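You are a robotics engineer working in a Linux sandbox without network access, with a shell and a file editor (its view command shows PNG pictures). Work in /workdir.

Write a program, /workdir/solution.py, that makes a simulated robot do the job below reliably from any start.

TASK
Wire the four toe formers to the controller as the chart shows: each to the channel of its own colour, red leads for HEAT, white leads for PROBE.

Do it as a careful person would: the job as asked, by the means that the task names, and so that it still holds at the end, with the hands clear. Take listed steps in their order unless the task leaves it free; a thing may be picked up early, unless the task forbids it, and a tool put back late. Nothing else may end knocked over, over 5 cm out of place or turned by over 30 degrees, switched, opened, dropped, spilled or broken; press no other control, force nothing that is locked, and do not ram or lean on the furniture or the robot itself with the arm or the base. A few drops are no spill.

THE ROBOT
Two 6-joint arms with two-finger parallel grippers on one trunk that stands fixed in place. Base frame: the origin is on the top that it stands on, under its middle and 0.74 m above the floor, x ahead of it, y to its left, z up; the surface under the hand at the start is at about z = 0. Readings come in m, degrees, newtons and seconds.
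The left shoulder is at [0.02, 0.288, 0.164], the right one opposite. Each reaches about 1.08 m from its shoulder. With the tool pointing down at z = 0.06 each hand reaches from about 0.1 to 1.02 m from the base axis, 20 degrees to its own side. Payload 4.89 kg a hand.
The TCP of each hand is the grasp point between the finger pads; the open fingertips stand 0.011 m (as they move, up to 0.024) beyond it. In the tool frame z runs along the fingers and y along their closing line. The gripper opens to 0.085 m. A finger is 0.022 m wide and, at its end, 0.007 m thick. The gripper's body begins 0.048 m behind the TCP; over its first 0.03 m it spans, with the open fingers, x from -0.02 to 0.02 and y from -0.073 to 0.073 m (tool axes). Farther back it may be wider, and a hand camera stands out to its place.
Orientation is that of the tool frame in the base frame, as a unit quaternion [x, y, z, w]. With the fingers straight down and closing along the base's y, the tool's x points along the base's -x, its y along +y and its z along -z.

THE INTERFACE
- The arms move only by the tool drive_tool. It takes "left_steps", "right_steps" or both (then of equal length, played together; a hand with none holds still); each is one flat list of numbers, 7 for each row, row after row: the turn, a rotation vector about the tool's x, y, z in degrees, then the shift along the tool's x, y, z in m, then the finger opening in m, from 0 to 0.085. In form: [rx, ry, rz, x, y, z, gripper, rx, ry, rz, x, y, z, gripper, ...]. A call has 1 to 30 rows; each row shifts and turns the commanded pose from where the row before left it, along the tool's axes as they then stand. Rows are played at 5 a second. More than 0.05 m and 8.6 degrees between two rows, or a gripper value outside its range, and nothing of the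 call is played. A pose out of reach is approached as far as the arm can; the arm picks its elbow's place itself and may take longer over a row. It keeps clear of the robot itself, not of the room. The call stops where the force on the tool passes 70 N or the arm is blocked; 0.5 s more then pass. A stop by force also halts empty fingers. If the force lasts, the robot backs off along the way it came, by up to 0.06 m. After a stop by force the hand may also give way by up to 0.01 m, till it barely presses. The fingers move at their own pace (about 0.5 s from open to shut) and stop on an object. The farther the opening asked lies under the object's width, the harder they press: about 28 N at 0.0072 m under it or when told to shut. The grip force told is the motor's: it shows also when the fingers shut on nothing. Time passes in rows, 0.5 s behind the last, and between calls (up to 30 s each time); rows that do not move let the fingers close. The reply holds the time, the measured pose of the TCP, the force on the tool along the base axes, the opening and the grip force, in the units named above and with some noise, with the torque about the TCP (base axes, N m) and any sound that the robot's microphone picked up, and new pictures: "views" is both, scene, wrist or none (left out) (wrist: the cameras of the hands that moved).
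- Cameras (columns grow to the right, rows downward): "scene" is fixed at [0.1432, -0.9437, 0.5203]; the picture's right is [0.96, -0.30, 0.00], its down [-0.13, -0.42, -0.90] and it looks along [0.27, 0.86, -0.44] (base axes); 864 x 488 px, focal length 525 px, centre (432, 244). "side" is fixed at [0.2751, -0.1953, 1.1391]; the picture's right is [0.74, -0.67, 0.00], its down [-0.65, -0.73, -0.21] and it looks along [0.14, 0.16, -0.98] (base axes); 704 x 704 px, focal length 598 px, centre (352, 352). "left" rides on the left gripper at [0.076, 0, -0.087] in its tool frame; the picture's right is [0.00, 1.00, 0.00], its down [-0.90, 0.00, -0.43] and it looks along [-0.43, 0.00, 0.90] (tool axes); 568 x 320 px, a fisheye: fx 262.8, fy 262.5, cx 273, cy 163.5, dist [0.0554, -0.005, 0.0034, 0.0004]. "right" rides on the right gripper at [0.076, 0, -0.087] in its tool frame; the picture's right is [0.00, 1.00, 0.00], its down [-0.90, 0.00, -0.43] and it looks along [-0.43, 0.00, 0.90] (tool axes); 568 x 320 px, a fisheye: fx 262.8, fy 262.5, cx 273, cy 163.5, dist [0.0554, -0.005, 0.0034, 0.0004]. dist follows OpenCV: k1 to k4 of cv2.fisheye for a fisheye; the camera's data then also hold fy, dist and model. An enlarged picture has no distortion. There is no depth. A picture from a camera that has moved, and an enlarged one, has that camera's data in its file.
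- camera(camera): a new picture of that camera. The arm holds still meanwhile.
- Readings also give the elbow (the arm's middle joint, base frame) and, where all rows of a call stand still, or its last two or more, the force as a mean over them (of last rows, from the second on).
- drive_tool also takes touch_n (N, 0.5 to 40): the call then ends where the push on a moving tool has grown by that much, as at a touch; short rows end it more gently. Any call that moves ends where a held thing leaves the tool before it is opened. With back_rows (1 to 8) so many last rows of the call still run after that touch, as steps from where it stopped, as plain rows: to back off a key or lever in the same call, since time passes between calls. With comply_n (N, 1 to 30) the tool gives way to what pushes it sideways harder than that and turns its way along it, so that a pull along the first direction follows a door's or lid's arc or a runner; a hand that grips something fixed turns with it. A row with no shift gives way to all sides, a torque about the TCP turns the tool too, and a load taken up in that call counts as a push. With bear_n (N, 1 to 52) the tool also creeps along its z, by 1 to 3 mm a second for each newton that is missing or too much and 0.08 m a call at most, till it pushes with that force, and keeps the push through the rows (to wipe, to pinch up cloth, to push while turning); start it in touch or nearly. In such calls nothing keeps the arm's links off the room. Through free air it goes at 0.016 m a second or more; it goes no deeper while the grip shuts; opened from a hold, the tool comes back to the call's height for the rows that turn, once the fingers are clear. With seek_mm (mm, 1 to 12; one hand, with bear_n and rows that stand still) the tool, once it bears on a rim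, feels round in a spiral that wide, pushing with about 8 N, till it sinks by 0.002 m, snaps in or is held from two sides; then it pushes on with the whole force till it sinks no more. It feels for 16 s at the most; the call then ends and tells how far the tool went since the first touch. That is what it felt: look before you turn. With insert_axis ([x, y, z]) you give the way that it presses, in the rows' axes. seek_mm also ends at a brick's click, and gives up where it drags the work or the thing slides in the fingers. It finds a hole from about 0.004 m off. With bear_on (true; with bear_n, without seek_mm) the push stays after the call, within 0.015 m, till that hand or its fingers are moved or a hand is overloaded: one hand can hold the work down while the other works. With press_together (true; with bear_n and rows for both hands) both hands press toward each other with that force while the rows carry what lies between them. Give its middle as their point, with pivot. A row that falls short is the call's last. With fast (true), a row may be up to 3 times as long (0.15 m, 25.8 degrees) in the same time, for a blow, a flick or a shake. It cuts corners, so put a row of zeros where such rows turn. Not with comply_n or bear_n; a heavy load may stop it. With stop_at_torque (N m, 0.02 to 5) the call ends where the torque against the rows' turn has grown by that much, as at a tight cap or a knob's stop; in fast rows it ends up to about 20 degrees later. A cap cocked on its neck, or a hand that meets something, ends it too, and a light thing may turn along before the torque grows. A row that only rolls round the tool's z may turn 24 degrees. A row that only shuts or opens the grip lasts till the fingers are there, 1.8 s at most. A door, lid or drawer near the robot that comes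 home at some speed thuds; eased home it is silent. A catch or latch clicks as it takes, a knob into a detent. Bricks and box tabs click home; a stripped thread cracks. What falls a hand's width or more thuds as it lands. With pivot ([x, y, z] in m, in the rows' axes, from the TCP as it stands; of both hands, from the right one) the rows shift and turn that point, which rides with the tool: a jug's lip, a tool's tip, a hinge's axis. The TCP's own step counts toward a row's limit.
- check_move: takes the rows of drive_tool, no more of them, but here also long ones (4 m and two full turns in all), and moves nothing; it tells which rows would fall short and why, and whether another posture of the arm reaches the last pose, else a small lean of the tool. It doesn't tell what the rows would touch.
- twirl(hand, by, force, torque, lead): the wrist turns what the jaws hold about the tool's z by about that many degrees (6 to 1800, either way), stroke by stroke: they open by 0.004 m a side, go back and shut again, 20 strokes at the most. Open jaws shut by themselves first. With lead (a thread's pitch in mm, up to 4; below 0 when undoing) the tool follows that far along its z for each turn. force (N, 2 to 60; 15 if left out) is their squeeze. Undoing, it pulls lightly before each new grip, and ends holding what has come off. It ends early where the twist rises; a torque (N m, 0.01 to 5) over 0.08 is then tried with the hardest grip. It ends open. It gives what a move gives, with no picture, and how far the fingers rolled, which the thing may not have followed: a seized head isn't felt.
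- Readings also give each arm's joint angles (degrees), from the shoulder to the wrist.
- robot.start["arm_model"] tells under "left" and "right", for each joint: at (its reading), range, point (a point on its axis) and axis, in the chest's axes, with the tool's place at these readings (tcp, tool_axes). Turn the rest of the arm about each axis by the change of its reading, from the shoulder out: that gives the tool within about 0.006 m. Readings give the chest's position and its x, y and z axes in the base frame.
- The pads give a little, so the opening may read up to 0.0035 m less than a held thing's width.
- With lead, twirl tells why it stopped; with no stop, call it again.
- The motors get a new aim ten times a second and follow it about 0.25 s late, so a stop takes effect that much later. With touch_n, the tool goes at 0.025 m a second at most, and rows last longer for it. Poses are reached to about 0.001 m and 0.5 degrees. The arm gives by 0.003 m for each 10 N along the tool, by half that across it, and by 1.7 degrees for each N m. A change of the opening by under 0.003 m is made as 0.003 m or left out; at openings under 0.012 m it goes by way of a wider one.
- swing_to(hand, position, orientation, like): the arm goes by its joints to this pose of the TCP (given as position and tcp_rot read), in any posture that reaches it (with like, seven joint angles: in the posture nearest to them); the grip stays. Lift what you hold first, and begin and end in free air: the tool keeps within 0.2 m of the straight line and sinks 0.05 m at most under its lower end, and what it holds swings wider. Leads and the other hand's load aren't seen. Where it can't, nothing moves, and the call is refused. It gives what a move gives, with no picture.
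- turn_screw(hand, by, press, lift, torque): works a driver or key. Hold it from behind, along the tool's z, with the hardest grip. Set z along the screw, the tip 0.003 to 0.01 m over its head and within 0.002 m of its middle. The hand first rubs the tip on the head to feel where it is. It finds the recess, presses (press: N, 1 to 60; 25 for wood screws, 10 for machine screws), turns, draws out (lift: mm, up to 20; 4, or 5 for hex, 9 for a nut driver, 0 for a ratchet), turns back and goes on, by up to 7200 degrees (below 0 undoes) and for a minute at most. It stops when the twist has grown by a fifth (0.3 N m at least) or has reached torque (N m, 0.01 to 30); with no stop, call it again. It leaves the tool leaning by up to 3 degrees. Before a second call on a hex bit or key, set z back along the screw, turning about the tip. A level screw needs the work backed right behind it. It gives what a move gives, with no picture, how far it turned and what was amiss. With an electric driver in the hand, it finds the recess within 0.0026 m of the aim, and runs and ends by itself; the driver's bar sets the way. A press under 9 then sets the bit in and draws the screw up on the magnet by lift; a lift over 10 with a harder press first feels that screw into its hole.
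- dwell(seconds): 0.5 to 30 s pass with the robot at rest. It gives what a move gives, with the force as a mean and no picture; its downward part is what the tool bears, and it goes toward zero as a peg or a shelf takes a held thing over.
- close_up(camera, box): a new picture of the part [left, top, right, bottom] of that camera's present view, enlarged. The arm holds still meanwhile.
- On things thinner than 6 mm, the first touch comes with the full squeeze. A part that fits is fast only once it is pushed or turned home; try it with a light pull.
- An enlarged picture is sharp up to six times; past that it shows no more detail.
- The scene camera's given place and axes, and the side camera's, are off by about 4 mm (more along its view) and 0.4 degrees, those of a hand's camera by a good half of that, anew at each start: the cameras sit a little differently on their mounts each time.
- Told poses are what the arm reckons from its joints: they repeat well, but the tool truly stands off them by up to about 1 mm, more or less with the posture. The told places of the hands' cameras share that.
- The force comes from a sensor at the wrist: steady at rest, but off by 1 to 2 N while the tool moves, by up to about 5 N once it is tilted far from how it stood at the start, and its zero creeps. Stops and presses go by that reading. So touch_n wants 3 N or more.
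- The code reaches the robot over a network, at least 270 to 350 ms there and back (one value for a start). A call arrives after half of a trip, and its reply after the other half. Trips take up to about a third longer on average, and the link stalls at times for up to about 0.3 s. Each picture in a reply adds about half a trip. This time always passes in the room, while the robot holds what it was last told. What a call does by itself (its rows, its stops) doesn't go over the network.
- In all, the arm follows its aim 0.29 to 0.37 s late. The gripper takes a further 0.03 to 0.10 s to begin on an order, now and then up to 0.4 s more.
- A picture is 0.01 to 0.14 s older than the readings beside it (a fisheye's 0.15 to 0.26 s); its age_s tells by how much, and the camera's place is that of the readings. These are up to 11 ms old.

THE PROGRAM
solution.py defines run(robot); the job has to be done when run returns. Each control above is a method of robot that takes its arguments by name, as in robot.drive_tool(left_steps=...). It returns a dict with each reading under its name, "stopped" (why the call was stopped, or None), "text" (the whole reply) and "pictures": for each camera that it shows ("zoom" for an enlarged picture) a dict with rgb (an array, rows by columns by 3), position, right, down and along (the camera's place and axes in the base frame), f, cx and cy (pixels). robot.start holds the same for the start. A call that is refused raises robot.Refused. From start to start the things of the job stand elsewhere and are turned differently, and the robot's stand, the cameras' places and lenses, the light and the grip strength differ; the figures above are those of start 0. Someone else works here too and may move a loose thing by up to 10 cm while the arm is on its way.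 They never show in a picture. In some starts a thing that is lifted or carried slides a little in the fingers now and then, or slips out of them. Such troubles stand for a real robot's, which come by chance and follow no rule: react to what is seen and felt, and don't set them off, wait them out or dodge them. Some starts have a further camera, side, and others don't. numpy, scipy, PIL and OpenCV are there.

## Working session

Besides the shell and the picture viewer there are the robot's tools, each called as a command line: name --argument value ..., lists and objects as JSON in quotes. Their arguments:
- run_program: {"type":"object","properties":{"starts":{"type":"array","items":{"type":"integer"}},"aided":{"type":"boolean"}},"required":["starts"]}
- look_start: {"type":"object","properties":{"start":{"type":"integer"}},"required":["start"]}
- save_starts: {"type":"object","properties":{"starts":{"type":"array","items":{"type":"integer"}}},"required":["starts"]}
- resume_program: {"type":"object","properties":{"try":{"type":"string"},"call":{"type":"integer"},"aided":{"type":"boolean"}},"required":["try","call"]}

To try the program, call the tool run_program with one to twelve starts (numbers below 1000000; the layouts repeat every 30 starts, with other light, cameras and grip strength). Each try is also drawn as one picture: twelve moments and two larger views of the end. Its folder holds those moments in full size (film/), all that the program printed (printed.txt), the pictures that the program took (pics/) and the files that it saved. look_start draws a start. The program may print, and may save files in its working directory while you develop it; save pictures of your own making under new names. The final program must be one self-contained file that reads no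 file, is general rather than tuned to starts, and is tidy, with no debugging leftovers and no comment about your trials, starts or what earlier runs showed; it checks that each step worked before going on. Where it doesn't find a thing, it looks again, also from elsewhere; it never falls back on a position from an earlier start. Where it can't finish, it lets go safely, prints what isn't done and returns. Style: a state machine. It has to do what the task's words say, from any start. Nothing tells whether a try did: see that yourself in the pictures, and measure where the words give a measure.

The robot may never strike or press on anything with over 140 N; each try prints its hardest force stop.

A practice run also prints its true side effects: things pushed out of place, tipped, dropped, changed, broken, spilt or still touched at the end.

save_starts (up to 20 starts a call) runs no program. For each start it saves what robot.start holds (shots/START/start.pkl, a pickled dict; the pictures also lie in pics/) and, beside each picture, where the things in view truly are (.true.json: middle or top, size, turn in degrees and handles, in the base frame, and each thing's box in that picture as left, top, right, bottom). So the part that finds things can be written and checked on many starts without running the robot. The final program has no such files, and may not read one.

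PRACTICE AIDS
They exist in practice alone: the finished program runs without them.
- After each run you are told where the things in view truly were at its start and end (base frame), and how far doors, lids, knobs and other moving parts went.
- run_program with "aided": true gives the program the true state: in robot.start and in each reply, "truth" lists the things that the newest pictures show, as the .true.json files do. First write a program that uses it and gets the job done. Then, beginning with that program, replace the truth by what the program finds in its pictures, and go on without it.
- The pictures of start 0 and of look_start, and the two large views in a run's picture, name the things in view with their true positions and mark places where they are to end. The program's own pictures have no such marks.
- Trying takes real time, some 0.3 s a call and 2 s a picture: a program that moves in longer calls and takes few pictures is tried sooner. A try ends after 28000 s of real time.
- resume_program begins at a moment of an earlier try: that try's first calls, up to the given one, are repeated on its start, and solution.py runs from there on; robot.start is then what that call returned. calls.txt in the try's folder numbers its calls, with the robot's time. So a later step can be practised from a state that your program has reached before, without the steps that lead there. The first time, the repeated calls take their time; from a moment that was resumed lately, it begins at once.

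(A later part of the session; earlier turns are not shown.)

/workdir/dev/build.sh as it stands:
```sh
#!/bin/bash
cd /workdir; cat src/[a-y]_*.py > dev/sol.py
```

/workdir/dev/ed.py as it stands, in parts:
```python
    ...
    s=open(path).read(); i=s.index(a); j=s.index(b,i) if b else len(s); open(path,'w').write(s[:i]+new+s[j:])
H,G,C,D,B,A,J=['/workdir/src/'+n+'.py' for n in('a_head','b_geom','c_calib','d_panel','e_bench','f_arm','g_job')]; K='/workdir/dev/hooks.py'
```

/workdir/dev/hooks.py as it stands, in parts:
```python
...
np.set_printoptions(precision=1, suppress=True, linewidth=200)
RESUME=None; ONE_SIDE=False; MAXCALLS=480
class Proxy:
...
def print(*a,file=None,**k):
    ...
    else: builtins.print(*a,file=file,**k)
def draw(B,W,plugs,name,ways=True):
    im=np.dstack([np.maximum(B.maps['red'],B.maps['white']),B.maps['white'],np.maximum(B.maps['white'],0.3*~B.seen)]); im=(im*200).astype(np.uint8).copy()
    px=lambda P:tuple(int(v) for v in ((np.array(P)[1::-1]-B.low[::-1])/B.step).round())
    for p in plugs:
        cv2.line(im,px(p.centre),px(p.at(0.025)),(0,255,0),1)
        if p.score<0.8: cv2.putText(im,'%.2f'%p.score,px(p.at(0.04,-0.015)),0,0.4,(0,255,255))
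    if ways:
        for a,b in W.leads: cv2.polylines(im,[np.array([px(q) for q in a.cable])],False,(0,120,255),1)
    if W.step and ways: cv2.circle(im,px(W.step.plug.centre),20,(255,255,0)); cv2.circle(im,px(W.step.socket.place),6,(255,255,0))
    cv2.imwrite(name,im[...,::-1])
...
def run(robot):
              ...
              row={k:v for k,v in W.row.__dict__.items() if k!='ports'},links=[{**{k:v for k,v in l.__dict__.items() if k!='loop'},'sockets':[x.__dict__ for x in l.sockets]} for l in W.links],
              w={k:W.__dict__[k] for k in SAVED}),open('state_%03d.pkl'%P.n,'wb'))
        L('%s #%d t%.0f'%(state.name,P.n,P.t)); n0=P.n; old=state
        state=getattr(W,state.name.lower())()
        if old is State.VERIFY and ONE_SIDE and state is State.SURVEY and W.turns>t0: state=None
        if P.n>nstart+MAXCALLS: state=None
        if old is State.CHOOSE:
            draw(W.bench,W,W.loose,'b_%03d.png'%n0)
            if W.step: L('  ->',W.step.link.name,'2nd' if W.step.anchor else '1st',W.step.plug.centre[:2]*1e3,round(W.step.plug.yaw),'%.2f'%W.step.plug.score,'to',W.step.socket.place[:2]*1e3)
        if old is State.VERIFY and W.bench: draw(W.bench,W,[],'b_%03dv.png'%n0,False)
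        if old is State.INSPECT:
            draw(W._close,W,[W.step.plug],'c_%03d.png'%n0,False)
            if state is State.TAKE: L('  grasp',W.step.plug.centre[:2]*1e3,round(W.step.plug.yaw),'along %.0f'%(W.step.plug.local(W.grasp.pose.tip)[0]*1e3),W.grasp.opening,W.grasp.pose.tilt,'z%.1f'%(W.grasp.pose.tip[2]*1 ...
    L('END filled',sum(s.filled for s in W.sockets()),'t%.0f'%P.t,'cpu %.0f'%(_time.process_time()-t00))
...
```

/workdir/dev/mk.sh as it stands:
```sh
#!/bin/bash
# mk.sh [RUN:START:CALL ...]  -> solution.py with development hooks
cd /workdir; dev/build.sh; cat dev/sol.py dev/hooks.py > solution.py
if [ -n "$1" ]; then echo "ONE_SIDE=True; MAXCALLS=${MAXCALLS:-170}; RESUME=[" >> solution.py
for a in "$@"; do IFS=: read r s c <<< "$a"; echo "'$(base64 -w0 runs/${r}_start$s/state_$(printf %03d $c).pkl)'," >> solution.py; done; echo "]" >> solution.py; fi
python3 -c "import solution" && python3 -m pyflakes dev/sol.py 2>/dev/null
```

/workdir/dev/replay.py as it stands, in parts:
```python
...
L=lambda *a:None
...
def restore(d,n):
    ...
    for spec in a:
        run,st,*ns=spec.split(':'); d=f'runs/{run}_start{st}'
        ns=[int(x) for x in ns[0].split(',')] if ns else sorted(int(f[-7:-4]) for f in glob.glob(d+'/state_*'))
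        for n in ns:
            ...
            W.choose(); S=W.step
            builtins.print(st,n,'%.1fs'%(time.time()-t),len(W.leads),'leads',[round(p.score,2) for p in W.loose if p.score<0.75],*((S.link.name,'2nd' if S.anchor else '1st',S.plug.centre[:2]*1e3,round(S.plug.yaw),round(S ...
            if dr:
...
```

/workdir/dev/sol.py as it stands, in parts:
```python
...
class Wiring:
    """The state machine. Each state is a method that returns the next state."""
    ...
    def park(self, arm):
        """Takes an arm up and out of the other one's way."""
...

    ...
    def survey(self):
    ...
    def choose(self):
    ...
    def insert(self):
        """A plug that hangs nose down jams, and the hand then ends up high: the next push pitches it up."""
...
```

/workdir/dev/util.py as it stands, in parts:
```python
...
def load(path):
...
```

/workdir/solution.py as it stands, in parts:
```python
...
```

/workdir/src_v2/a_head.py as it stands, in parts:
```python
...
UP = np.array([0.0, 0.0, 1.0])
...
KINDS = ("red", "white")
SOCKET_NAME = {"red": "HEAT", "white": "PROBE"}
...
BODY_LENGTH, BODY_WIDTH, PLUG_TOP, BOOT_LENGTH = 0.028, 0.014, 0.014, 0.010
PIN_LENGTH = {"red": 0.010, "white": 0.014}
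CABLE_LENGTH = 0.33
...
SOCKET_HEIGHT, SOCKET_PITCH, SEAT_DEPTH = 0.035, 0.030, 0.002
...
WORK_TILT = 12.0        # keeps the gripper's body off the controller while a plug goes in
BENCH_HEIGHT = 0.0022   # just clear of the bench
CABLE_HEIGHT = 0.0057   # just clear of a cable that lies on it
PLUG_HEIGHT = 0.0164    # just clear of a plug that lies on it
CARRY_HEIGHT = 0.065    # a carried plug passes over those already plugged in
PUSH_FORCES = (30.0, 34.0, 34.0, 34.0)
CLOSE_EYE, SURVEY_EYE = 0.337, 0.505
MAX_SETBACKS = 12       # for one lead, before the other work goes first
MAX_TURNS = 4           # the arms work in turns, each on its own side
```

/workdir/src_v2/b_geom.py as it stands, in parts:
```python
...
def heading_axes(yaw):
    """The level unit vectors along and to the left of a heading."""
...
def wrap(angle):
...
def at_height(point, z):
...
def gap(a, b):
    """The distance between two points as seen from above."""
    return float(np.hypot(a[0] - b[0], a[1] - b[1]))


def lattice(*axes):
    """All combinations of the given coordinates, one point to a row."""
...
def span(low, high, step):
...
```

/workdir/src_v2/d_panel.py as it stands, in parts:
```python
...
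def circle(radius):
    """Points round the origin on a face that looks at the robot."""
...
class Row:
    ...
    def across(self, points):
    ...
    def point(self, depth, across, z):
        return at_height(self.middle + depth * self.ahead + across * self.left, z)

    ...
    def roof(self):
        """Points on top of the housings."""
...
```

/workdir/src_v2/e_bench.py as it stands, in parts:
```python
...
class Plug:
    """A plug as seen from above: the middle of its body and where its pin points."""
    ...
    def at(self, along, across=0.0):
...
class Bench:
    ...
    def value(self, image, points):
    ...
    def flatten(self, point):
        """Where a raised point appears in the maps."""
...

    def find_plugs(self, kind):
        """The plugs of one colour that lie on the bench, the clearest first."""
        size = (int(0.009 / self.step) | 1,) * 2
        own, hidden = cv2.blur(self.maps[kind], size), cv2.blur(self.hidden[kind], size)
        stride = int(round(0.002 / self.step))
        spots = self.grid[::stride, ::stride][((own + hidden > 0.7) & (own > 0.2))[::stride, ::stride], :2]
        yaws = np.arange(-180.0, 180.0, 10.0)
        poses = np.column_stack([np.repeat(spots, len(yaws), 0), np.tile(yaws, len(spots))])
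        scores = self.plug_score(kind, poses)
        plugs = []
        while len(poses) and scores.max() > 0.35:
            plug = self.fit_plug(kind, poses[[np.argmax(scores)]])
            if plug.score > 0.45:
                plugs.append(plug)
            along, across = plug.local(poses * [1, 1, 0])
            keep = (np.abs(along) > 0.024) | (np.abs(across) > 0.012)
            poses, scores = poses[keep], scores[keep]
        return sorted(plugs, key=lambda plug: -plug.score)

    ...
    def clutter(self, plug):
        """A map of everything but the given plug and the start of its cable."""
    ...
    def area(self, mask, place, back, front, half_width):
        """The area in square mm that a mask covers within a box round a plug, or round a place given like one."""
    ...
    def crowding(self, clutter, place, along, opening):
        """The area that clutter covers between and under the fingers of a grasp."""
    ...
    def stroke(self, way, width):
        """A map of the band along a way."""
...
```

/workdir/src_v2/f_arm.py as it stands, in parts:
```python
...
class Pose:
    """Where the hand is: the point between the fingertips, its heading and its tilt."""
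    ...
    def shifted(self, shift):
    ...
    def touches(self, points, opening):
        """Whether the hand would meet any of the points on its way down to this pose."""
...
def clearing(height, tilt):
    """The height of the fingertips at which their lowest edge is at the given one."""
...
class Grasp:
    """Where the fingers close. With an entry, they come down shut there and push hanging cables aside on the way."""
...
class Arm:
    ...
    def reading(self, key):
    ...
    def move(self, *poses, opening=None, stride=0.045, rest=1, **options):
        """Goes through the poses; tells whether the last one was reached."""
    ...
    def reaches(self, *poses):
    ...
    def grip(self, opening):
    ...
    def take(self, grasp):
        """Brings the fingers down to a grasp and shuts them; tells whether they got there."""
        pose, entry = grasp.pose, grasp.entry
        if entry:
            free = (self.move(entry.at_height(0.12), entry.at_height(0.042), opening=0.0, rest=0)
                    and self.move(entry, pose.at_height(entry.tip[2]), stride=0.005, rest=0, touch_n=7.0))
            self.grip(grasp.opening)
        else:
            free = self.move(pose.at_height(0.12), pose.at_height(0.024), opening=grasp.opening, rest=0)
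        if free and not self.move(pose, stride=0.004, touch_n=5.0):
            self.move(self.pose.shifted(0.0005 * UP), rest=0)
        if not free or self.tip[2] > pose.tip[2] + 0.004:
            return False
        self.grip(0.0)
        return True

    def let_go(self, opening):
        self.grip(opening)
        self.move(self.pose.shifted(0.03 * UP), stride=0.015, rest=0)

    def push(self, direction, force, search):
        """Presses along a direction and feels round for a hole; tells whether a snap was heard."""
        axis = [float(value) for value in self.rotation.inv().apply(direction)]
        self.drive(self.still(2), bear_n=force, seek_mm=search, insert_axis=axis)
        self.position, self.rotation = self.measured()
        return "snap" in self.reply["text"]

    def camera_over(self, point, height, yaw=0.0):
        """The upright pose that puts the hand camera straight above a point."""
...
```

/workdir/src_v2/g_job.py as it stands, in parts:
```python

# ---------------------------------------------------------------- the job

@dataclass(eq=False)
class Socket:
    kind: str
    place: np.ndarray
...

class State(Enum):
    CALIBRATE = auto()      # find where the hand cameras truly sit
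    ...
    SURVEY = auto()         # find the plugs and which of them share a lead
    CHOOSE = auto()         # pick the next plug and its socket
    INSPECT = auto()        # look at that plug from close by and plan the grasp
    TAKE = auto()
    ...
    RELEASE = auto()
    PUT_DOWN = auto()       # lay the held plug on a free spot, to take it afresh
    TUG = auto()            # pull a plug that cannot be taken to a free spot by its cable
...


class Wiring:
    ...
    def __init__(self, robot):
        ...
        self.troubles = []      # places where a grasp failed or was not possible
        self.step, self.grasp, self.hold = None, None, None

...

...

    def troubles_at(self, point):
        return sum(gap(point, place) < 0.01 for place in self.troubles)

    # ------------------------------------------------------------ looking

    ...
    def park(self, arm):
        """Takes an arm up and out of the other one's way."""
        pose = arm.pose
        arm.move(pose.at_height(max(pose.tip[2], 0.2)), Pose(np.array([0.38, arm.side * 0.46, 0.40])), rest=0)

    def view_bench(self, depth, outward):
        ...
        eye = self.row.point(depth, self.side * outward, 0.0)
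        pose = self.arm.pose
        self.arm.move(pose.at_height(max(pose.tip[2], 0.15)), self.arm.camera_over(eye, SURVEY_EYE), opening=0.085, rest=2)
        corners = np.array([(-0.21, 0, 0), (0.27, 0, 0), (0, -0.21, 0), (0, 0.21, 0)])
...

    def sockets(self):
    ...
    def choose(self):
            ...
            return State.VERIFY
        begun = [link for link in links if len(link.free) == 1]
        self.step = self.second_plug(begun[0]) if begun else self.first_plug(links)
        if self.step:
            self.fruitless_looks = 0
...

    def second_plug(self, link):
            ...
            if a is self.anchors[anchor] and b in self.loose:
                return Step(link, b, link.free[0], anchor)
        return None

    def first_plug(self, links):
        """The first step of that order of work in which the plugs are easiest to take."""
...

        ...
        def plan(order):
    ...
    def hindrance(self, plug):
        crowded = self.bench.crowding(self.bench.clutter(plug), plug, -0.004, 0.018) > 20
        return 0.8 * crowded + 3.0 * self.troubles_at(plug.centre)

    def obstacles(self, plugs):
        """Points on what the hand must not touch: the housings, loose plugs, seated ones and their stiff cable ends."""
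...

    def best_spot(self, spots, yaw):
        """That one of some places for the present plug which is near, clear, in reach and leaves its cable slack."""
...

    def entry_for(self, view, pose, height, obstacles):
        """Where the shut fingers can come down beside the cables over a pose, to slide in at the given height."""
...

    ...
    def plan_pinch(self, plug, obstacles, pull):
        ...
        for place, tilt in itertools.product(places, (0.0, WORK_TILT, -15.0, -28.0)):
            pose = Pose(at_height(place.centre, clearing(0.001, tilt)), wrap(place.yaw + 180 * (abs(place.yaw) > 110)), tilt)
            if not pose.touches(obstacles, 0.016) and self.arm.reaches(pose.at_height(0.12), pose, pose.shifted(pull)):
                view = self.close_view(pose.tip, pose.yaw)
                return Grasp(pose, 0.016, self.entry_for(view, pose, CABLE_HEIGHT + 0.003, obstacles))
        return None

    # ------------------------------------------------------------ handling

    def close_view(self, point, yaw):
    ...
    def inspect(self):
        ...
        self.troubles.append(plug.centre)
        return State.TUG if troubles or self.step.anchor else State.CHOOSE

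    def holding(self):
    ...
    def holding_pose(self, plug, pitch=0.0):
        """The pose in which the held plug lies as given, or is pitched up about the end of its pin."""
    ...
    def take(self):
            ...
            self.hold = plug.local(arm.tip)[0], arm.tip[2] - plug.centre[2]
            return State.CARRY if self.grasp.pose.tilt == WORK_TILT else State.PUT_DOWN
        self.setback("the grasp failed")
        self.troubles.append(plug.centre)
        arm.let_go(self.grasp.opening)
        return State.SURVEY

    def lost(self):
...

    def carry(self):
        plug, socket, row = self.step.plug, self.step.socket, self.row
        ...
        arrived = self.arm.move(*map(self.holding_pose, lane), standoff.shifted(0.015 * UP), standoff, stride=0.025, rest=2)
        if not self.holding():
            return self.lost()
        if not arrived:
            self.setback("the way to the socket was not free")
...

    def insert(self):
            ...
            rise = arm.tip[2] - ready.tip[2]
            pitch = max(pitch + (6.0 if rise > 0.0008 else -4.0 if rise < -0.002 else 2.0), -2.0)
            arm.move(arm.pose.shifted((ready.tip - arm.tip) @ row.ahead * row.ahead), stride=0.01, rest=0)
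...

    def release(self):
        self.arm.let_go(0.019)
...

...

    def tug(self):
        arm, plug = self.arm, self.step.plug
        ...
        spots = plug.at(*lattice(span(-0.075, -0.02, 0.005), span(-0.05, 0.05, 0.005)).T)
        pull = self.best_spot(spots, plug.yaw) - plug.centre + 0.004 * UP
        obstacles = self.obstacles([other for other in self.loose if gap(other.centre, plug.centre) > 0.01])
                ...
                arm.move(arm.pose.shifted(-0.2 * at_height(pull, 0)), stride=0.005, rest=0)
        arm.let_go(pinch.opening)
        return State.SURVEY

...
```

```bash
cd /workdir && cat > src/g_plan.py <<'E'


# ---------------------------------------------------------------- planning

@dataclass(eq=False)
class Socket:
    kind: str
    place: np.ndarray
    yaw: float
    pushed_home: bool = False
    filled: bool = False        # pushed home, and not seen empty since

    def plug(self, short=0.0):
        """A plug in this socket, or so far short of it."""
        back = BODY_LENGTH / 2 - SEAT_DEPTH + short
        return Plug(self.kind, self.place - back * heading_axes(self.yaw)[0], self.yaw)


@dataclass(eq=False)
class Link:
    """Two sockets that one lead has to join, the left one first."""
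    name: str
    kind: str
    sockets: list
    side: int
    setbacks: float = 0.0

    @property
    def free(self):
        return [socket for socket in self.sockets if not socket.filled]

    @property
    def width(self):
        return gap(self.sockets[0].place, self.sockets[1].place)

    @cached_property
    def loop(self):
        """About where the lead will hang once both plugs are in, from right to left."""
        left, right = self.sockets
        a, b = right.plug().tail, left.plug().tail
        t = span(0, 1, 0.02)[:, None]
        ahead = heading_axes(left.yaw)[0]
        curves = [a + (b - a) * t * t * (3 - 2 * t) - ahead * 3 * t * (1 - t) * pull for pull in span(0.05, 0.25, 0.01)]
        curve = min(curves, key=lambda c: abs(gap(c[1:], c[:-1]).sum() - CABLE_LENGTH))
        return np.vstack([np.linspace(right.place, a, 5), curve, np.linspace(b, left.place, 5)])

    def clearance(self, points):
        """How far points lie outside that loop; below zero within it."""
        ahead, left = heading_axes(self.sockets[0].yaw)
        within = points @ ahead > np.interp(points @ left, self.loop @ left, self.loop @ ahead, np.inf, np.inf)
        return np.where(within, -1, 1) * gap(points[:, None], self.loop).min(1)


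def colour_name(colour):
    hue = cv2.cvtColor(colour[None, None].astype(np.float32), cv2.COLOR_RGB2HSV)[0, 0, 0]
    hues = {"yellow": 50, "green": 130, "blue": 220, "purple": 275}
    return min(hues, key=lambda name: abs(wrap(hue - hues[name])))


def make_links(row, pairs):
    links = []
    for pair, kind in itertools.product(pairs, KINDS):
        places = sorted((port.sockets[kind] for port in pair), key=lambda place: -row.across(place))
        side = 1 if row.across(pair[0].middle + pair[1].middle - row.middle) > 0 else -1
        links.append(Link(f"{colour_name(pair[0].colour)} {SOCKET_NAME[kind]}", kind,
                          [Socket(kind, place, row.yaw) for place in places], side))
    return links


def left_first(lead):
    """The plugs of a lead in the order in which they lie, looking along their pins."""
    a, b = lead
    left = heading_axes(a.yaw)[1] + heading_axes(b.yaw)[1]
    return (a, b) if (a.centre - b.centre) @ left > 0 else (b, a)


@dataclass
class Step:
    """A plug to be taken for the sake of a link, and where it goes: into a socket, or to a spot on the bench."""
    link: Link
    plug: Plug
    mate: Plug
    socket: Socket = None
    spot: np.ndarray = None


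class Planner:
    """Plans the work on one side so that no plug has to be fetched from under a finished lead.

    The wide links come first, since their cables hang close to the housings. Plugs that lie where a cable
    will hang are laid elsewhere beforehand. Costs count in about one for each such move.
    """

    def __init__(self, row, arm, bench, links, loose, troubles):
        self.row, self.base, self.bench, self.troubles = row, arm.base, bench, troubles
        self.finished = [link for link in links if not link.free]
        self.loose = [plug for plug in loose if plug.score > 0.6]
        self.spots = row.point(*lattice(span(-0.255, -0.075, 0.01), arm.side * span(-0.12, 0.55, 0.01)).T, PLUG_TOP / 2)
        self.efforts = {}

    def troubles_at(self, points):
        return sum(gap(points, place) < 0.01 for place in self.troubles)

    def exposure(self, places, links, spare=0.0):
        """What speaks against a plug's waiting at each place: the loops of some links, and the arm's own base."""
        cost = 3.0 * ramp(NEAREST_REACH + 2 * spare - gap(places, self.base), 0.02)
        for link in links:
            lack = LOOP_MARGIN + spare - link.clearance(places)
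            cost += 3.5 * ramp(lack, 0.015) + ramp(lack, 0.1)
        return cost

    def spacing(self, left, right):
        """What speaks against two places for the plugs of a lead: that they cross its cable or stretch it."""
        return 5.0 * ramp(0.05 - (left - right) @ self.row.left, 0.02) + 25.0 * np.maximum(0, gap(left, right) - 0.23)

    def move_cost(self, plug, mate, spots, yaw):
        """The cost of laying a plug on each spot: the way there, the clutter round it and the plugs under its cable."""
        bench, (ahead, left) = self.bench, heading_axes(yaw)
        own = bench.stroke(plug.cable, 0.009)
        for end in (plug, mate):
            own |= bench.stroke(end.at(np.array([-0.02, 0.02])), 0.024)
        body = spots[:, None] + span(-0.02, 0.02, 0.01)[:, None] * ahead
        room = bench.value(bench.clearance(bench.clutter(plug) & ~own), body).min(1)
        cost = 1.0 + 3.0 * gap(spots, plug.centre) + 4.0 * ramp(0.027 - room, 0.02) + self.troubles_at(spots)
        for other in self.loose:
            if min(gap(other.centre, plug.centre), gap(other.centre, mate.centre)) > 0.01:
                offset = spots - other.centre
                cost += 1.5 * ((np.abs(offset @ ahead - 0.095) < 0.095) & (np.abs(offset @ left) < 0.035))
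        return cost

    def effort(self, plug, mate):
        """The cost of leaving a plug where it is, followed by those of laying it on each of the spots."""
        if plug not in self.efforts:
            stuck = Pose(at_height(plug.at(-0.004), BENCH_HEIGHT), plug.yaw, WORK_TILT).touches(self.row.roof(), 0.022)
            self.efforts[plug] = np.r_[2.5 * stuck, self.move_cost(plug, mate, self.spots, self.row.yaw)]
        return self.efforts[plug]

    def best_spot(self, step, spots, yaw):
        """The best of some spots for the plug of a step that cannot go on as planned."""
        plug, mate = step.plug, step.mate
        pair = (spots, mate.centre) if left_first((plug, mate))[0] is plug else (mate.centre, spots)
        cost = self.move_cost(plug, mate, spots, yaw) + self.exposure(spots, self.finished, SPARE) + self.spacing(*pair)
        return spots[np.argmin(cost + 8.0 * ramp(self.row.depth(spots) + 0.085, 0.12))]

    def trailing(self, places, cost, socket, aside, before, others):
        """The cost of each place for a plug while its mate goes into a socket, given that of its mere waiting there.

        The plug stays put if the lead is spread by the right amount. With less, the stiff cable pushes it
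        ahead; with more, it is dragged along, which is allowed for the first place, its present one.
        """
        row = self.row
        spread, stretch = aside * (places - socket.place) @ row.left, gap(places, socket.place) - SLACK_SPAN
        cost = cost + 4.0 * ramp(0.095 - spread, 0.08) + 2.0 * ramp(row.depth(places) + 0.075, 0.035) + 4.0 * ramp(stretch, 0.04)
        if stretch[0] > 0 and spread[0] > 0.2:
            depths = np.full(3, min(row.depth(places[0]) - 0.02, -0.125))
            rests = row.point(depths, row.across(socket.place) + aside * span(0.18, 0.26, 0.04), PLUG_TOP / 2)
            track = np.linspace(places[0], rests[int(spread[0] < 0.3)], 8)
            bumped = sum(gap(track, plug.centre).min() < 0.035 for plug in others)
            cost[0] = 0.5 + self.exposure(rests, before, -0.01).mean() + 1.2 * bumped
        return cost

    def placement(self, lead, link, before, others):
        """The cheapest way to keep a lead free while some links are finished, and ready for its own link, if any.

        Gives the cost, where each plug should lie, and which of them goes in first.
        """
        places = [np.vstack([plug.centre, self.spots]) for plug in lead]
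        spare = np.r_[0.0, np.full(len(self.spots), SPARE)]
        waiting = [self.effort(lead[i], lead[1 - i]) + self.exposure(places[i], before, spare) for i in (0, 1)]
        options = []
        for first, second, aside in ((0, 1, -1), (1, 0, 1)):
            costs = list(waiting)
            if link:
                costs[second] = self.trailing(places[second], costs[second], link.sockets[first], aside, before, others)
            left, right = np.meshgrid(*(np.argsort(cost)[:150] for cost in costs))
            total = costs[0][left] + costs[1][right] + self.spacing(places[0][left], places[1][right]) * (left + right > 0)
            best = total.argmin()
            options.append((total.min(), (places[0][left.flat[best]], places[1][right.flat[best]]), first))
        return min(options, key=lambda option: option[0])

    def moves(self, link, lead, targets):
        """The next move towards a placement, as a list that is empty if none is needed or worth another try."""
        (left, right), options = lead, []
        for plug, mate, spot, pair in ((left, right, targets[0], (targets[0], right.centre)),
                                       (right, left, targets[1], (left.centre, targets[1]))):
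            if gap(spot, plug.centre) > 0 and self.troubles_at(plug.centre) < 4 and link.setbacks < MAX_SETBACKS / 2:
                options.append((self.spacing(*pair) + self.hindrance(plug), Step(link, plug, mate, spot=spot)))
        return [step for _, step in sorted(options, key=lambda option: option[0])[:1]]

    def hindrance(self, plug):
        crowded = self.bench.crowding(self.bench.clutter(plug), plug, -0.004, 0.018) > 20
        return 1.5 * crowded + 2.0 * self.troubles_at(plug.centre)

    def follow(self, order, leads):
        """The cost of an order of (link, lead) jobs, and its first step; `leads` are all that lie on the bench."""
        (link, lead), before = order[0], list(self.finished)
        jobs = list(order) + [(None, other) for other in leads if other not in dict(order).values()]
        total, steps = 0.0, []
        for number, (its_link, its_lead) in enumerate(jobs):
            others = [plug for _, later in jobs[number + 1:] for plug in later]
            cost, targets, first = self.placement(its_lead, its_link, before, others)
            total += cost
            if its_lead is lead:
                plug_in = Step(link, lead[first], lead[1 - first], link.sockets[first])
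            if its_lead is lead or link.clearance(np.array([plug.centre for plug in its_lead])).min() < LOOP_MARGIN:
                steps += self.moves(link, its_lead, targets)
            if its_link:
                before.append(its_link)
                total -= 20.0 * its_link.width
        step = min(steps or [plug_in], key=lambda step: self.hindrance(step.plug))
        return total + self.hindrance(step.plug), step

    def first_step(self, links, ours, leads):
        """The first step of the cheapest order of work that uses as many of our leads as there are links for."""
        jobs = [(link, lead) for link in links for lead in ours if link.kind == lead[0].kind]
        for count in range(len(links), 0, -1):
            plans = [self.follow(order, leads) for order in itertools.permutations(jobs, count)
                     if len(set(itertools.chain(*order))) == 2 * count
                     and all(a.width > b.width - 0.05 for (a, _), (b, _) in zip(order, order[1:]))]
            if plans:
                return min(plans, key=lambda plan: plan[0])[1]
        return None

    def clear_way(self, link, leads):
        """A move of a plug that has got to where the loop of a half finished link will hang, if one can be made."""
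        for lead in leads:
            if link.clearance(np.array([plug.centre for plug in lead])).min() < LOOP_MARGIN / 2:
                for step in self.moves(link, lead, self.placement(lead, None, self.finished + [link], [])[1]):
                    if not self.hindrance(step.plug):
                        return step
        return None
E
python3 - <<'E'
import re
J=open('/workdir/src/g_job.py').read()
J='\n\n# ---------------------------------------------------------------- the job\n\n'+J[J.index('class State(Enum):'):]
def between(s,a,b,new):
    i=s.index(a); j=s.index(b,i); return s[:i]+new+s[j:]
def sub(s,a,b):
    assert s.count(a)==1,(a,s.count(a)); return s.replace(a,b)
J=sub(J,'''    CHOOSE = auto()         # pick the next plug and its socket''','''    CHOOSE = auto()         # pick the next plug and where it goes''')
J=sub(J,'''    PUT_DOWN = auto()       # lay the held plug on a free spot, to take it afresh''','''    PUT_DOWN = auto()       # lay the held plug on a free spot''')
J=sub(J,'''        self.step, self.grasp, self.hold = None, None, None''','''        self.planner, self.step, self.grasp, self.hold = None, None, None, None''')
J=between(J,'    def troubles_at(self, point):','    # ------------------------------------------------------------ looking','')
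J=sub(J,'''        pose = arm.pose
        arm.move(pose.at_height(max(pose.tip[2], 0.2)), Pose(np.array([0.38, arm.side * 0.46, 0.40])), rest=0)''',
'''        arm.rise()
        arm.move(Pose(np.array([0.38, arm.side * 0.46, 0.40])), rest=0)''')
J=sub(J,'''        pose = self.arm.pose
        self.arm.move(pose.at_height(max(pose.tip[2], 0.15)), self.arm.camera_over(eye, SURVEY_EYE), opening=0.085, rest=2)''',
'''        self.arm.rise()
        self.arm.move(self.arm.camera_over(eye, SURVEY_EYE), opening=0.085, rest=2)''')
J=sub(J,'''        begun = [link for link in links if len(link.free) == 1]
        self.step = self.second_plug(begun[0]) if begun else self.first_plug(links)
''','''        self.planner = Planner(self.row, self.arm, self.bench, self.links, self.loose, self.troubles)
        leads = [left_first(lead) for lead in self.leads if all(plug in self.loose for plug in lead)]
        begun = [link for link in links if len(link.free) == 1]
        if begun:
            self.step = self.planner.clear_way(begun[0], leads) or self.second_plug(begun[0])
        else:
            self.step = self.planner.first_step(links, [lead for lead in leads if self.is_ours(lead, links)], leads)
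''')
J=sub(J,"return Step(link, b, link.free[0], anchor)","return Step(link, b, a, link.free[0])")
J=between(J,'    def first_plug(self, links):','    def obstacles(self, plugs):','''    def is_ours(self, lead, links):
        """Whether a lead is one of the outermost of its colour, which the open links of this side need."""
        def outward(plug):
            return self.side * self.row.across(plug.centre)

        beyond = [plug for plug in self.loose if plug.kind == lead[0].kind and plug not in lead and plug.score > 0.6
                  and outward(plug) > (outward(lead[0]) + outward(lead[1])) / 2]
        return len(beyond) < 2 * sum(link.kind == lead[0].kind for link in links)

''')
J=between(J,'    def best_spot(self, spots, yaw):','    def entry_for(','')
J=J.replace('self.troubles_at(','self.planner.troubles_at(')
J=sub(J,'''            pose = Pose(at_height(place.centre, clearing(0.001, tilt)), wrap(place.yaw + 180 * (abs(place.yaw) > 110)), tilt)
            if not pose.touches(obstacles, 0.016) and self.arm.reaches(pose.at_height(0.12), pose, pose.shifted(pull)):
                view = self.close_view(pose.tip, pose.yaw)
                return Grasp(pose, 0.016, self.entry_for(view, pose, CABLE_HEIGHT + 0.003, obstacles))
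''','''            pose = Pose(at_height(place.centre, clearing(0.001, tilt)), wrap(place.yaw + 180 * (abs(place.yaw) > 110)), tilt)
            if not pose.touches(obstacles, 0.016) and self.arm.reaches(pose.at_height(0.12), pose, pose.shifted(pull)):
                view = self.close_view(pose.tip, pose.yaw)
                found = view.find_cable(place)
                pose = pose.shifted(found.centre - place.centre)
                overhung = view.area(view.clutter(found), found, -0.014, 0.014, 0.014) > 30
                return Grasp(pose, 0.016, self.entry_for(view, pose, PLUG_HEIGHT, obstacles) if overhung else None)
''')
J=sub(J,"return State.TUG if troubles or self.step.anchor else State.CHOOSE","return State.TUG if troubles else State.CHOOSE")
J=sub(J,"return State.CARRY if self.grasp.pose.tilt == WORK_TILT else State.PUT_DOWN","return State.CARRY if self.step.socket and self.grasp.pose.tilt == WORK_TILT else State.PUT_DOWN")
J=sub(J,'''        arm.let_go(self.grasp.opening)
        return State.SURVEY
''','''        arm.let_go(self.grasp.opening, warily=True)
        return State.SURVEY
''')
J=between(J,'    def carry(self):','        if not self.holding():\n            return self.lost()\n        if not arrived','''    def way_to(self, plug):
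        """The poses that lift the held plug, back it off the housings and bring it over the place of the given one."""
        lifted = Pose(at_height(self.arm.pose.tip, CARRY_HEIGHT), self.arm.pose.yaw, self.grasp.pose.tilt)
        clear = lifted.shifted(-max(0.0, self.row.depth(lifted.tip) + 0.08) * self.row.ahead)
        return [lifted, clear, *self.arm.skirt(clear, self.holding_pose(plug).at_height(CARRY_HEIGHT))]

    def carry(self):
        """A mate that is dragged along from close by the housings is drawn well back from them."""
        plug, mate, socket, row = self.step.plug, self.step.mate, self.step.socket, self.row
        depth = np.clip(row.depth(plug.centre), -0.115, -0.075)
        if len(self.step.link.free) == 2 and gap(mate.centre, socket.place) > SLACK_SPAN:
            depth = np.interp(row.depth(mate.centre), [-0.12, -0.04], [-0.10, -0.15])
        way = self.way_to(Plug(plug.kind, row.point(depth, row.across(socket.place), 0.0), row.yaw))
        standoff = self.holding_pose(socket.plug(PIN_LENGTH[plug.kind] + 0.014))
        arrived = self.arm.move(*way, standoff.shifted(0.015 * UP), standoff, stride=0.025, rest=2)
''')
J=sub(J,"pitch = max(pitch + (6.0 if rise > 0.0008 else -4.0 if rise < -0.002 else 2.0), -2.0)","pitch = np.clip(pitch + (6.0 if rise > 0.0008 else -4.0 if rise < -0.002 else 2.0), -2.0, 15.0)")
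J=between(J,'    def release(self):','    def tug(self):','''    def note_place(self, place):
        """Keeps track of which plugs share a lead while one of them has gone to a new place."""
        self.known_pairs = [tuple(place if gap(old, self.step.plug.centre) < 0.015 else old for old in pair)
                            for pair in self.known_pairs]

    def release(self):
        self.arm.let_go(0.019)
        self.note_place(self.bench.flatten(self.step.socket.plug().centre))
        self.troubles = []
        return State.SURVEY

    def put_down(self):
        """Where the plug meets something before it reaches the bench, a spot farther from its mate is tried."""
        arm, step, row = self.arm, self.step, self.row
        spot = self.planner.best_spot(step, self.planner.spots, row.yaw) if step.spot is None else step.spot
        away = np.sign(row.across(spot) - row.across(step.mate.centre)) * row.left
        for _ in range(3):
            laid = Plug(step.plug.kind, spot, row.yaw)
            goal = self.holding_pose(laid)
            arm.move(*self.way_to(laid), goal.shifted(0.017 * UP), stride=0.025, rest=0)
            if not self.holding():
                return self.lost()
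            arm.move(arm.pose.at_height(goal.tip[2]), stride=0.004, touch_n=3.0)
            if arm.tip[2] < goal.tip[2] + 0.006:
                break
            spot = spot + 0.022 * away
        step.link.setbacks += 0.5
        self.note_place(spot)
        arm.let_go(0.022)
        return State.SURVEY

''')
J=sub(J,"pull = self.best_spot(spots, plug.yaw) - plug.centre","pull = self.planner.best_spot(self.step, spots, plug.yaw) - plug.centre")
J=sub(J,"        arm.let_go(pinch.opening)","        arm.let_go(pinch.opening, warily=True)")
open('/workdir/src/h_job.py','w').write(J)

A=open('/workdir/src/f_arm.py').read()
A=sub(A,'''        if free and not self.move(pose, stride=0.004, touch_n=5.0):
            self.move(self.pose.shifted(0.0005 * UP), rest=0)
        if not free or self.tip[2] > pose.tip[2] + 0.004:
            return False
''','''        unloaded = self.reading("contact_force")[2]
        if free and not self.move(pose, stride=0.004, rest=2, touch_n=5.0):
            self.move(self.pose.shifted(0.001 * UP), rest=2)
        if not free or self.tip[2] > pose.tip[2] + 0.0045 or self.reading("contact_force")[2] > unloaded + 2.0:
            return False
''')
A=between(A,'    def let_go(self, opening):','    def push(','''    def let_go(self, opening, warily=False):
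        """Opens a little and lifts off; warily, it rises so slowly that a cable round the fingers slides off them."""
        self.grip(opening)
        self.move(self.pose.shifted(0.03 * UP), stride=0.015, rest=0)
        for _ in range(5 * warily):
            if self.move(self.pose.at_height(FREE_HEIGHT), stride=0.006, rest=0, touch_n=5.0):
                break

    def rise(self):
        """Goes straight up out of the cables, with the fingers as they are."""
        if self.pose.tip[2] < FREE_HEIGHT - 0.01:
            self.move(self.pose.at_height(FREE_HEIGHT), stride=0.03, rest=0)

    def skirt(self, start, end):
        """Poses from one to another that keep out of the ring round the arm's base where it cannot reach."""
        least, poses = min(NEAREST_REACH + 0.01, gap(start.tip, self.base), gap(end.tip, self.base)), []
        for share in span(0.25, 1.0, 0.25):
            tip = start.tip + share * (end.tip - start.tip)
            tip = tip + at_height(tip - self.base, 0) * max(0.0, least / gap(tip, self.base) - 1)
            poses.append(Pose(tip, start.yaw + share * (end.yaw - start.yaw), end.tilt))
        return poses

''')
open('/workdir/src/f_arm.py','w').write(A)

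G=open('/workdir/src/b_geom.py').read()
G=sub(G,'''    """The distance between two points as seen from above."""
    return float(np.hypot(a[0] - b[0], a[1] - b[1]))
''','''    """The distance between points as seen from above."""
    return np.linalg.norm(a[..., :2] - b[..., :2], axis=-1)


def ramp(value, full):
    """Rises from 0 to 1 while the value goes from 0 to `full`."""
    return np.clip(value / full, 0, 1)
''')
open('/workdir/src/b_geom.py','w').write(G)
D=open('/workdir/src/d_panel.py').read()
D=sub(D,"return at_height(self.middle + depth * self.ahead + across * self.left, z)","return at_height(self.middle, z) + np.multiply.outer(depth, self.ahead) + np.multiply.outer(across, self.left)")
open('/workdir/src/d_panel.py','w').write(D)
B=open('/workdir/src/e_bench.py').read()
B=sub(B,'''    def find_plugs(self, kind):''','''    def find_cable(self, place):
        """A place on a cable, given like a plug, shifted sideways onto the middle of the nearest cable of its colour."""
        shifts = span(-0.012, 0.012, 0.0005)
        patch = place.at(*lattice(span(-0.008, 0.008, 0.002), span(-0.002, 0.002, 0.001)).T)
        fit = self.value(self.maps[place.kind], patch + shifts[:, None, None] * heading_axes(place.yaw)[1]).mean(1)
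        return Plug(place.kind, place.at(0.0, shifts[np.argmax(fit - 20 * np.abs(shifts))]), place.yaw)

    def find_plugs(self, kind):''')
open('/workdir/src/e_bench.py','w').write(B)
H=open('/workdir/src/a_head.py').read()
H=sub(H,'''CARRY_HEIGHT = 0.065    # a carried plug passes over those already plugged in
''','''CARRY_HEIGHT = 0.065    # a carried plug passes over those already plugged in
FREE_HEIGHT = 0.21      # above the formers, and beyond the reach of any finished lead
''')
H=sub(H,'''MAX_SETBACKS = 12       # for one lead, before the other work goes first
''','''
# Planning.
NEAREST_REACH = 0.30    # of a tilted hand, from the axis of its arm's base
LOOP_MARGIN = 0.038     # a plug that lies nearer than this to a finished lead is hard to take
SPARE = 0.008           # extra margin for the spot on which a plug is laid
SLACK_SPAN = 0.255      # a plug farther than this from its mate's socket is dragged along
MAX_SETBACKS = 16       # for one link, before the other work goes first
''')
open('/workdir/src/a_head.py','w').write(H)
E
rm src/g_job.py
python3 - <<'E'
s=open('/workdir/dev/hooks.py').read()
s=s.replace("cv2.circle(im,px(W.step.socket.place),6,(255,255,0))","cv2.circle(im,px(goal_of(W.step)),8,(255,255,0),2)")
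s=s.replace("def draw(","def goal_of(S): return S.socket.place if S.socket else S.spot\ndef describe(W):\n    S=W.step; ad=lambda p:'(%.0f,%.0f)'%(W.side*W.row.across(p)*1e3,-W.row.depth(p)*1e3)\n    return ' '.join([S.link.name,'move '+S.plug.kind if not S.socket else '2nd' if len(S.link.free)==1 else '1st',ad(S.plug.centre),'%d'%(W.side*S.plug.yaw),'%.2f'%S.plug.score,'mate',ad(S.mate.centre),'to',ad(goal_of(S))])\ndef draw(")
s=s.replace("L('  ->',W.step.link.name,'2nd' if W.step.anchor else '1st',W.step.plug.centre[:2]*1e3,round(W.step.plug.yaw),'%.2f'%W.step.plug.score,'to',W.step.socket.place[:2]*1e3)","L('  ->',describe(W))")
s=s.replace("MAXCALLS=480","MAXCALLS=750")
open('/workdir/dev/hooks.py','w').write(s)
s=open('/workdir/dev/replay.py').read()
s=s.replace("*((S.link.name,'2nd' if S.anchor else '1st',S.plug.centre[:2]*1e3,round(S.plug.yaw),round(S.plug.score,2),'to %.0f'%(S.socket.place[1]*1e3)) if S else ())","describe(W) if S else ''")
open('/workdir/dev/replay.py','w').write(s)
E
cat dev/ed.py; dev/mk.sh && python3 dev/replay.py 014:12:12,310 014:13:12
```

```text
def sub(path, old, new, count=1):
    s=open(path).read(); assert s.count(old)>=1, (path, old[:60]); open(path,'w').write(s.replace(old,new,count))
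def between(path, a, b, new):
    s=open(path).read(); i=s.index(a); j=s.index(b,i) if b else len(s); open(path,'w').write(s[:i]+new+s[j:])
H,G,C,D,B,A,J=['/workdir/src/'+n+'.py' for n in('a_head','b_geom','c_calib','d_panel','e_bench','f_arm','g_job')]; K='/workdir/dev/hooks.py'
```

```bash
cd /workdir && sed -i "s/'f_arm','g_job')\]/'f_arm','h_job')]; P='\/workdir\/src\/g_plan.py'/" dev/ed.py && sed -i 's/ && python3 -m pyflakes dev\/sol.py 2>\/dev\/null//' dev/mk.sh && dev/mk.sh && cat > dev/t_plan.py <<'E'
import sys; sys.path.insert(0,'/workdir/dev')
from replay import *
import replay as RP
Pl=RP.Planner
def full(self,order,leads):
    before=list(self.finished); jobs=list(order)+[(None,o) for o in leads if o not in dict(order).values()]; out=[]
    for n,(l,ld) in enumerate(jobs):
        c,t,f=self.placement(ld,l,before,[p for _,x in jobs[n+1:] for p in x]); out.append((l,ld,c,t,f))
        if l: before.append(l)
    return out
_f=Pl.follow; seen=[]
def follow(self,o,l): r=_f(self,o,l); seen.append((r[0],o,l)); return r
Pl.follow=follow
ims=[]
for spec in sys.argv[1:]:
    run,st=spec.split(':'); d=f'runs/{run}_start{st}'; done=set()
    for f in sorted(glob.glob(d+'/state_*')):
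        D=pickle.load(open(f,'rb')); sd=D['w']['side']
        if sd in done: continue
        done.add(sd); W=restore(d,int(f[-7:-4])); seen.clear(); W.survey(); t=time.time(); W.choose(); t=time.time()-t
        if not seen: continue
        _,o,l=min(seen,key=lambda x:x[0]); plan=full(W.planner,o,l)
        draw(W.bench,W,W.loose,'v/t.png'); im=cv2.imread('v/t.png'); B=W.bench
        px=lambda P:tuple(int(v) for v in ((np.array(P)[1::-1]-B.low[::-1])/B.step).round())
        for k in W.links:
            if k.side==sd: cv2.polylines(im,[np.array([px(q) for q in k.loop])],False,(110,70,0),1)
        cv2.circle(im,px(W.arm.base),300,(90,90,90))
        for n,(k,ld,c,t2,f) in enumerate(plan):
            for p,q in zip(ld,t2):
                if gap(p.centre,q)>0: cv2.arrowedLine(im,px(p.centre),px(q),(0,255,0),2)
            if k: cv2.putText(im,str(n+1),px(t2[f]+[-.02,0,0]),0,0.9,(0,255,255),2)
        builtins.print(st,sd,'%.1fs'%t,[(k.name if k else '-',round(c,1)) for k,_,c,_,_ in plan])
        im=cv2.resize(im[110:480,80:720],None,fx=.62,fy=.62,interpolation=cv2.INTER_AREA); cv2.putText(im,f'{st}:{sd}',(4,220),0,0.55,(0,255,255),1); ims.append(im)
ims+=[ims[0]*0]*(-len(ims)%4); cv2.imwrite('v/a.png',np.vstack([np.hstack(ims[i:i+4]) for i in range(0,len(ims),4)]))
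E
rm -f v/a.png; python3 dev/t_plan.py 014:1 014:4 014:6 014:7 014:8 014:10 014:11 014:12 014:13 014:14 2>&1 | sed "s/np.float64//g"
```

```text
1 1 1.9s [('green PROBE', (0.5)), ('green HEAT', (2.6)), ('yellow HEAT', (0.5)), ('yellow PROBE', (2.2)), ('-', (0.0))]
1 -1 1.5s [('blue HEAT', (0.7)), ('blue PROBE', (5.6)), ('purple HEAT', (3.0)), ('-', (2.5)), ('-', (1.1))]
4 1 1.7s [('green HEAT', (0.0)), ('green PROBE', (1.9)), ('yellow PROBE', (0.8)), ('yellow HEAT', (1.9)), ('-', (0.1))]
4 -1 2.6s [('blue HEAT', (1.1)), ('blue PROBE', (1.4)), ('purple PROBE', (2.4)), ('purple HEAT', (0.6))]
6 1 1.7s [('green PROBE', (0.9)), ('green HEAT', (0.7)), ('yellow HEAT', (1.1)), ('yellow PROBE', (1.4)), ('-', (0.0))]
6 -1 2.5s [('blue HEAT', (0.0)), ('blue PROBE', (3.7)), ('purple PROBE', (2.3)), ('purple HEAT', (1.8))]
7 1 2.0s [('green HEAT', (0.0)), ('green PROBE', (1.8)), ('yellow PROBE', (2.5)), ('yellow HEAT', (1.8)), ('-', (0.0))]
7 -1 2.5s [('blue PROBE', (0.0)), ('blue HEAT', (5.1)), ('purple PROBE', (0.8)), ('purple HEAT', (2.7))]
8 1 1.5s [('green HEAT', (0.0)), ('green PROBE', (1.5)), ('yellow PROBE', (2.1)), ('yellow HEAT', (0.5)), ('-', (0.0))]
8 -1 2.5s [('blue HEAT', (0.6)), ('blue PROBE', (1.9)), ('purple PROBE', (1.3)), ('purple HEAT', (0.8))]
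10 1 1.8s [('green HEAT', (0.0)), ('green PROBE', (1.3)), ('yellow PROBE', (2.3)), ('yellow HEAT', (0.5)), ('-', (0.0))]
10 -1 2.4s [('blue HEAT', (0.3)), ('blue PROBE', (3.7)), ('purple PROBE', (2.5)), ('purple HEAT', (4.0))]
11 1 2.0s [('green PROBE', (0.0)), ('green HEAT', (1.9)), ('yellow HEAT', (2.6)), ('yellow PROBE', (1.1)), ('-', (0.0))]
11 -1 2.7s [('blue PROBE', (1.1)), ('blue HEAT', (3.0)), ('purple PROBE', (2.2)), ('purple HEAT', (0.6))]
12 1 1.6s [('green HEAT', (0.0)), ('green PROBE', (0.5)), ('yellow HEAT', (1.9)), ('yellow PROBE', (2.5)), ('-', (0.0))]
12 -1 2.4s [('blue PROBE', (0.3)), ('blue HEAT', (2.9)), ('purple PROBE', (2.5)), ('purple HEAT', (4.0))]
13 1 1.6s [('green HEAT', (0.0)), ('green PROBE', (0.5)), ('yellow PROBE', (2.2)), ('yellow HEAT', (0.5)), ('-', (0.0))]
13 -1 2.6s [('blue HEAT', (0.0)), ('blue PROBE', (2.3)), ('purple PROBE', (2.4)), ('purple HEAT', (1.8))]
14 1 2.1s [('green HEAT', (0.0)), ('green PROBE', (2.4)), ('yellow HEAT', (1.2)), ('yellow PROBE', (2.9)), ('-', (0.0))]
14 -1 2.7s [('blue PROBE', (0.0)), ('blue HEAT', (2.5)), ('purple PROBE', (2.4)), ('purple HEAT', (1.8))]
```

View /workdir/v/a.png

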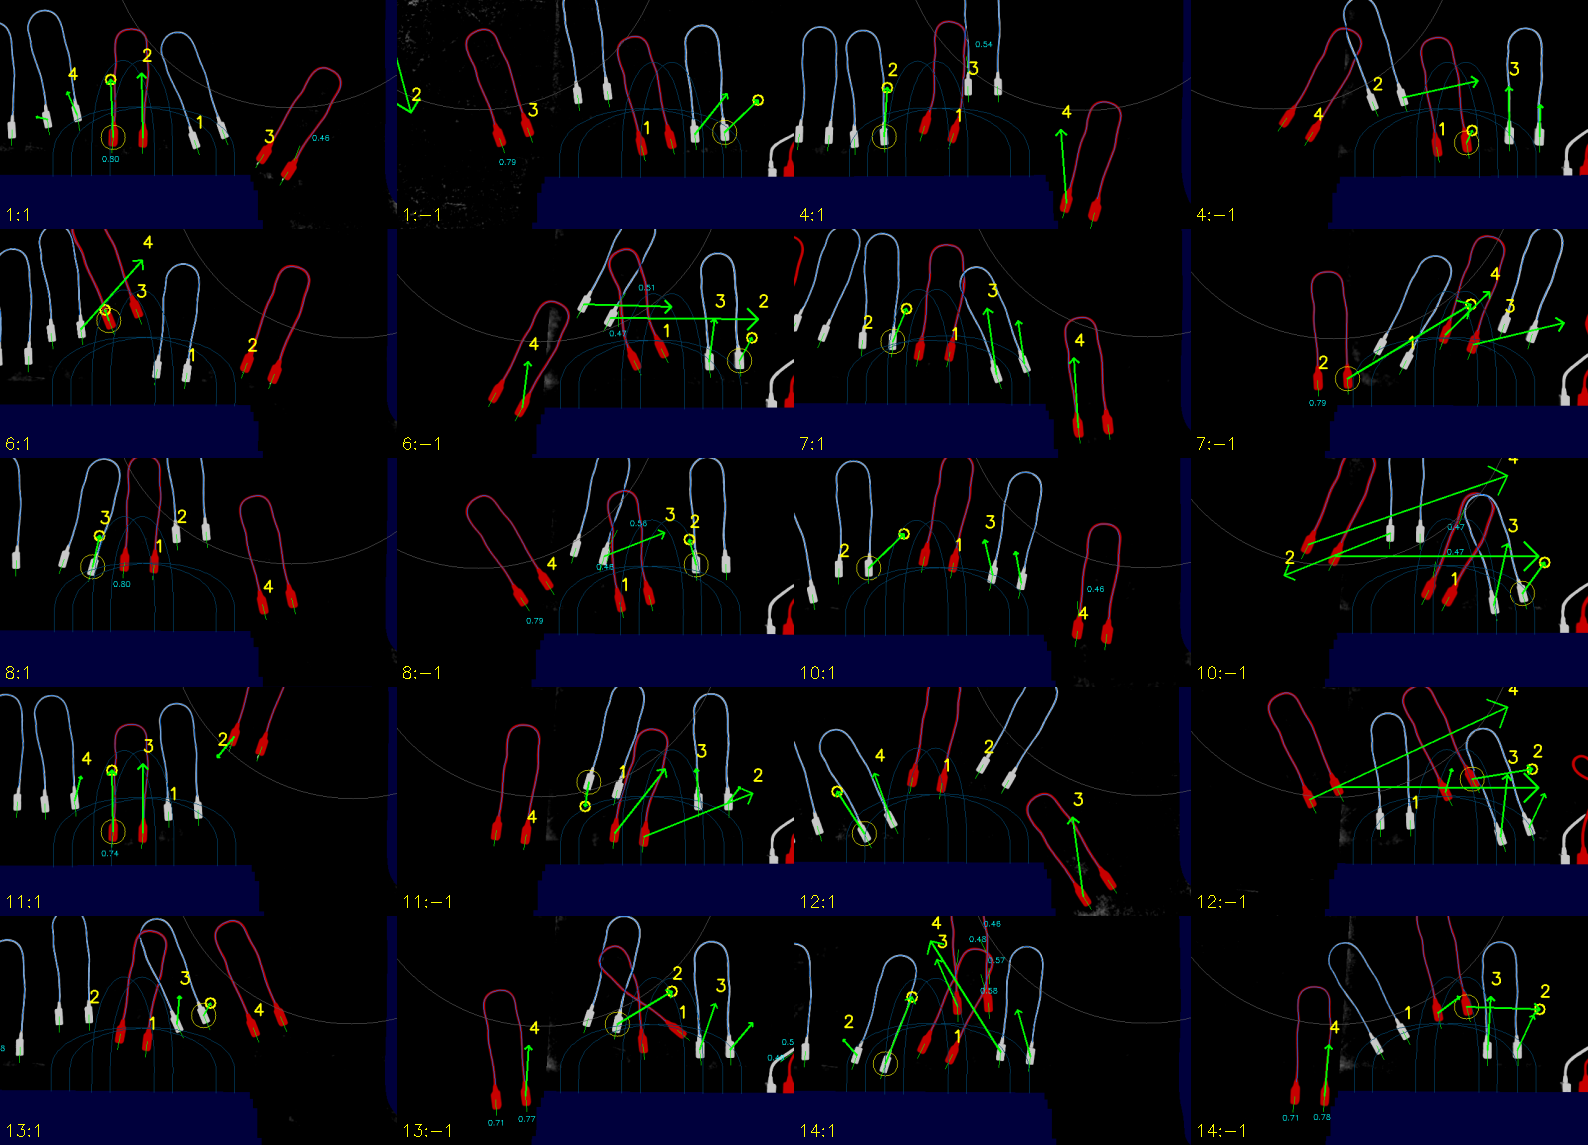

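```bash
cd /workdir && dev/build.sh && cat dev/sol.py > solution.py && cat >> solution.py <<'E'
def run(robot):
    W=Wiring(robot); L,R=W.arms[1],W.arms[-1]
    W.park(L); W.park(R)
    def table(arm,name):
        for yaw in (0,-60,30):
            print(name,'yaw',yaw,' y from -0.20 to -0.53 by 0.03')
            for x in (0.24,0.27,0.30,0.33,0.36,0.45):
                s=''
                for y in np.arange(-0.20,-0.54,-0.03):
                    p=Pose(np.array([x,y,0.005 if x<0.4 else 0.03]),yaw,12.0)
                    s+='#' if arm.reaches(p.at_height(0.12),p) else '.'
                print('  %.2f'%x,s)
    R.move(Pose(np.array([0.40,-0.33,0.23]))); table(R,'near')
    print(R.move(Pose(np.array([0.38,-0.46,0.40]))),R.move(Pose(np.array([0.30,-0.70,0.40]))))
    print(L.move(Pose(np.array([0.36,-0.05,0.22])))); table(L,'far')
    print(L.move(Pose(np.array([0.31,-0.36,0.12]),0,12),Pose(np.array([0.31,-0.36,0.03]),0,12)),L.tip,L.reply['left_joint angles'],L.reply['left_elbow'])
E
```

```text
(no output)
```

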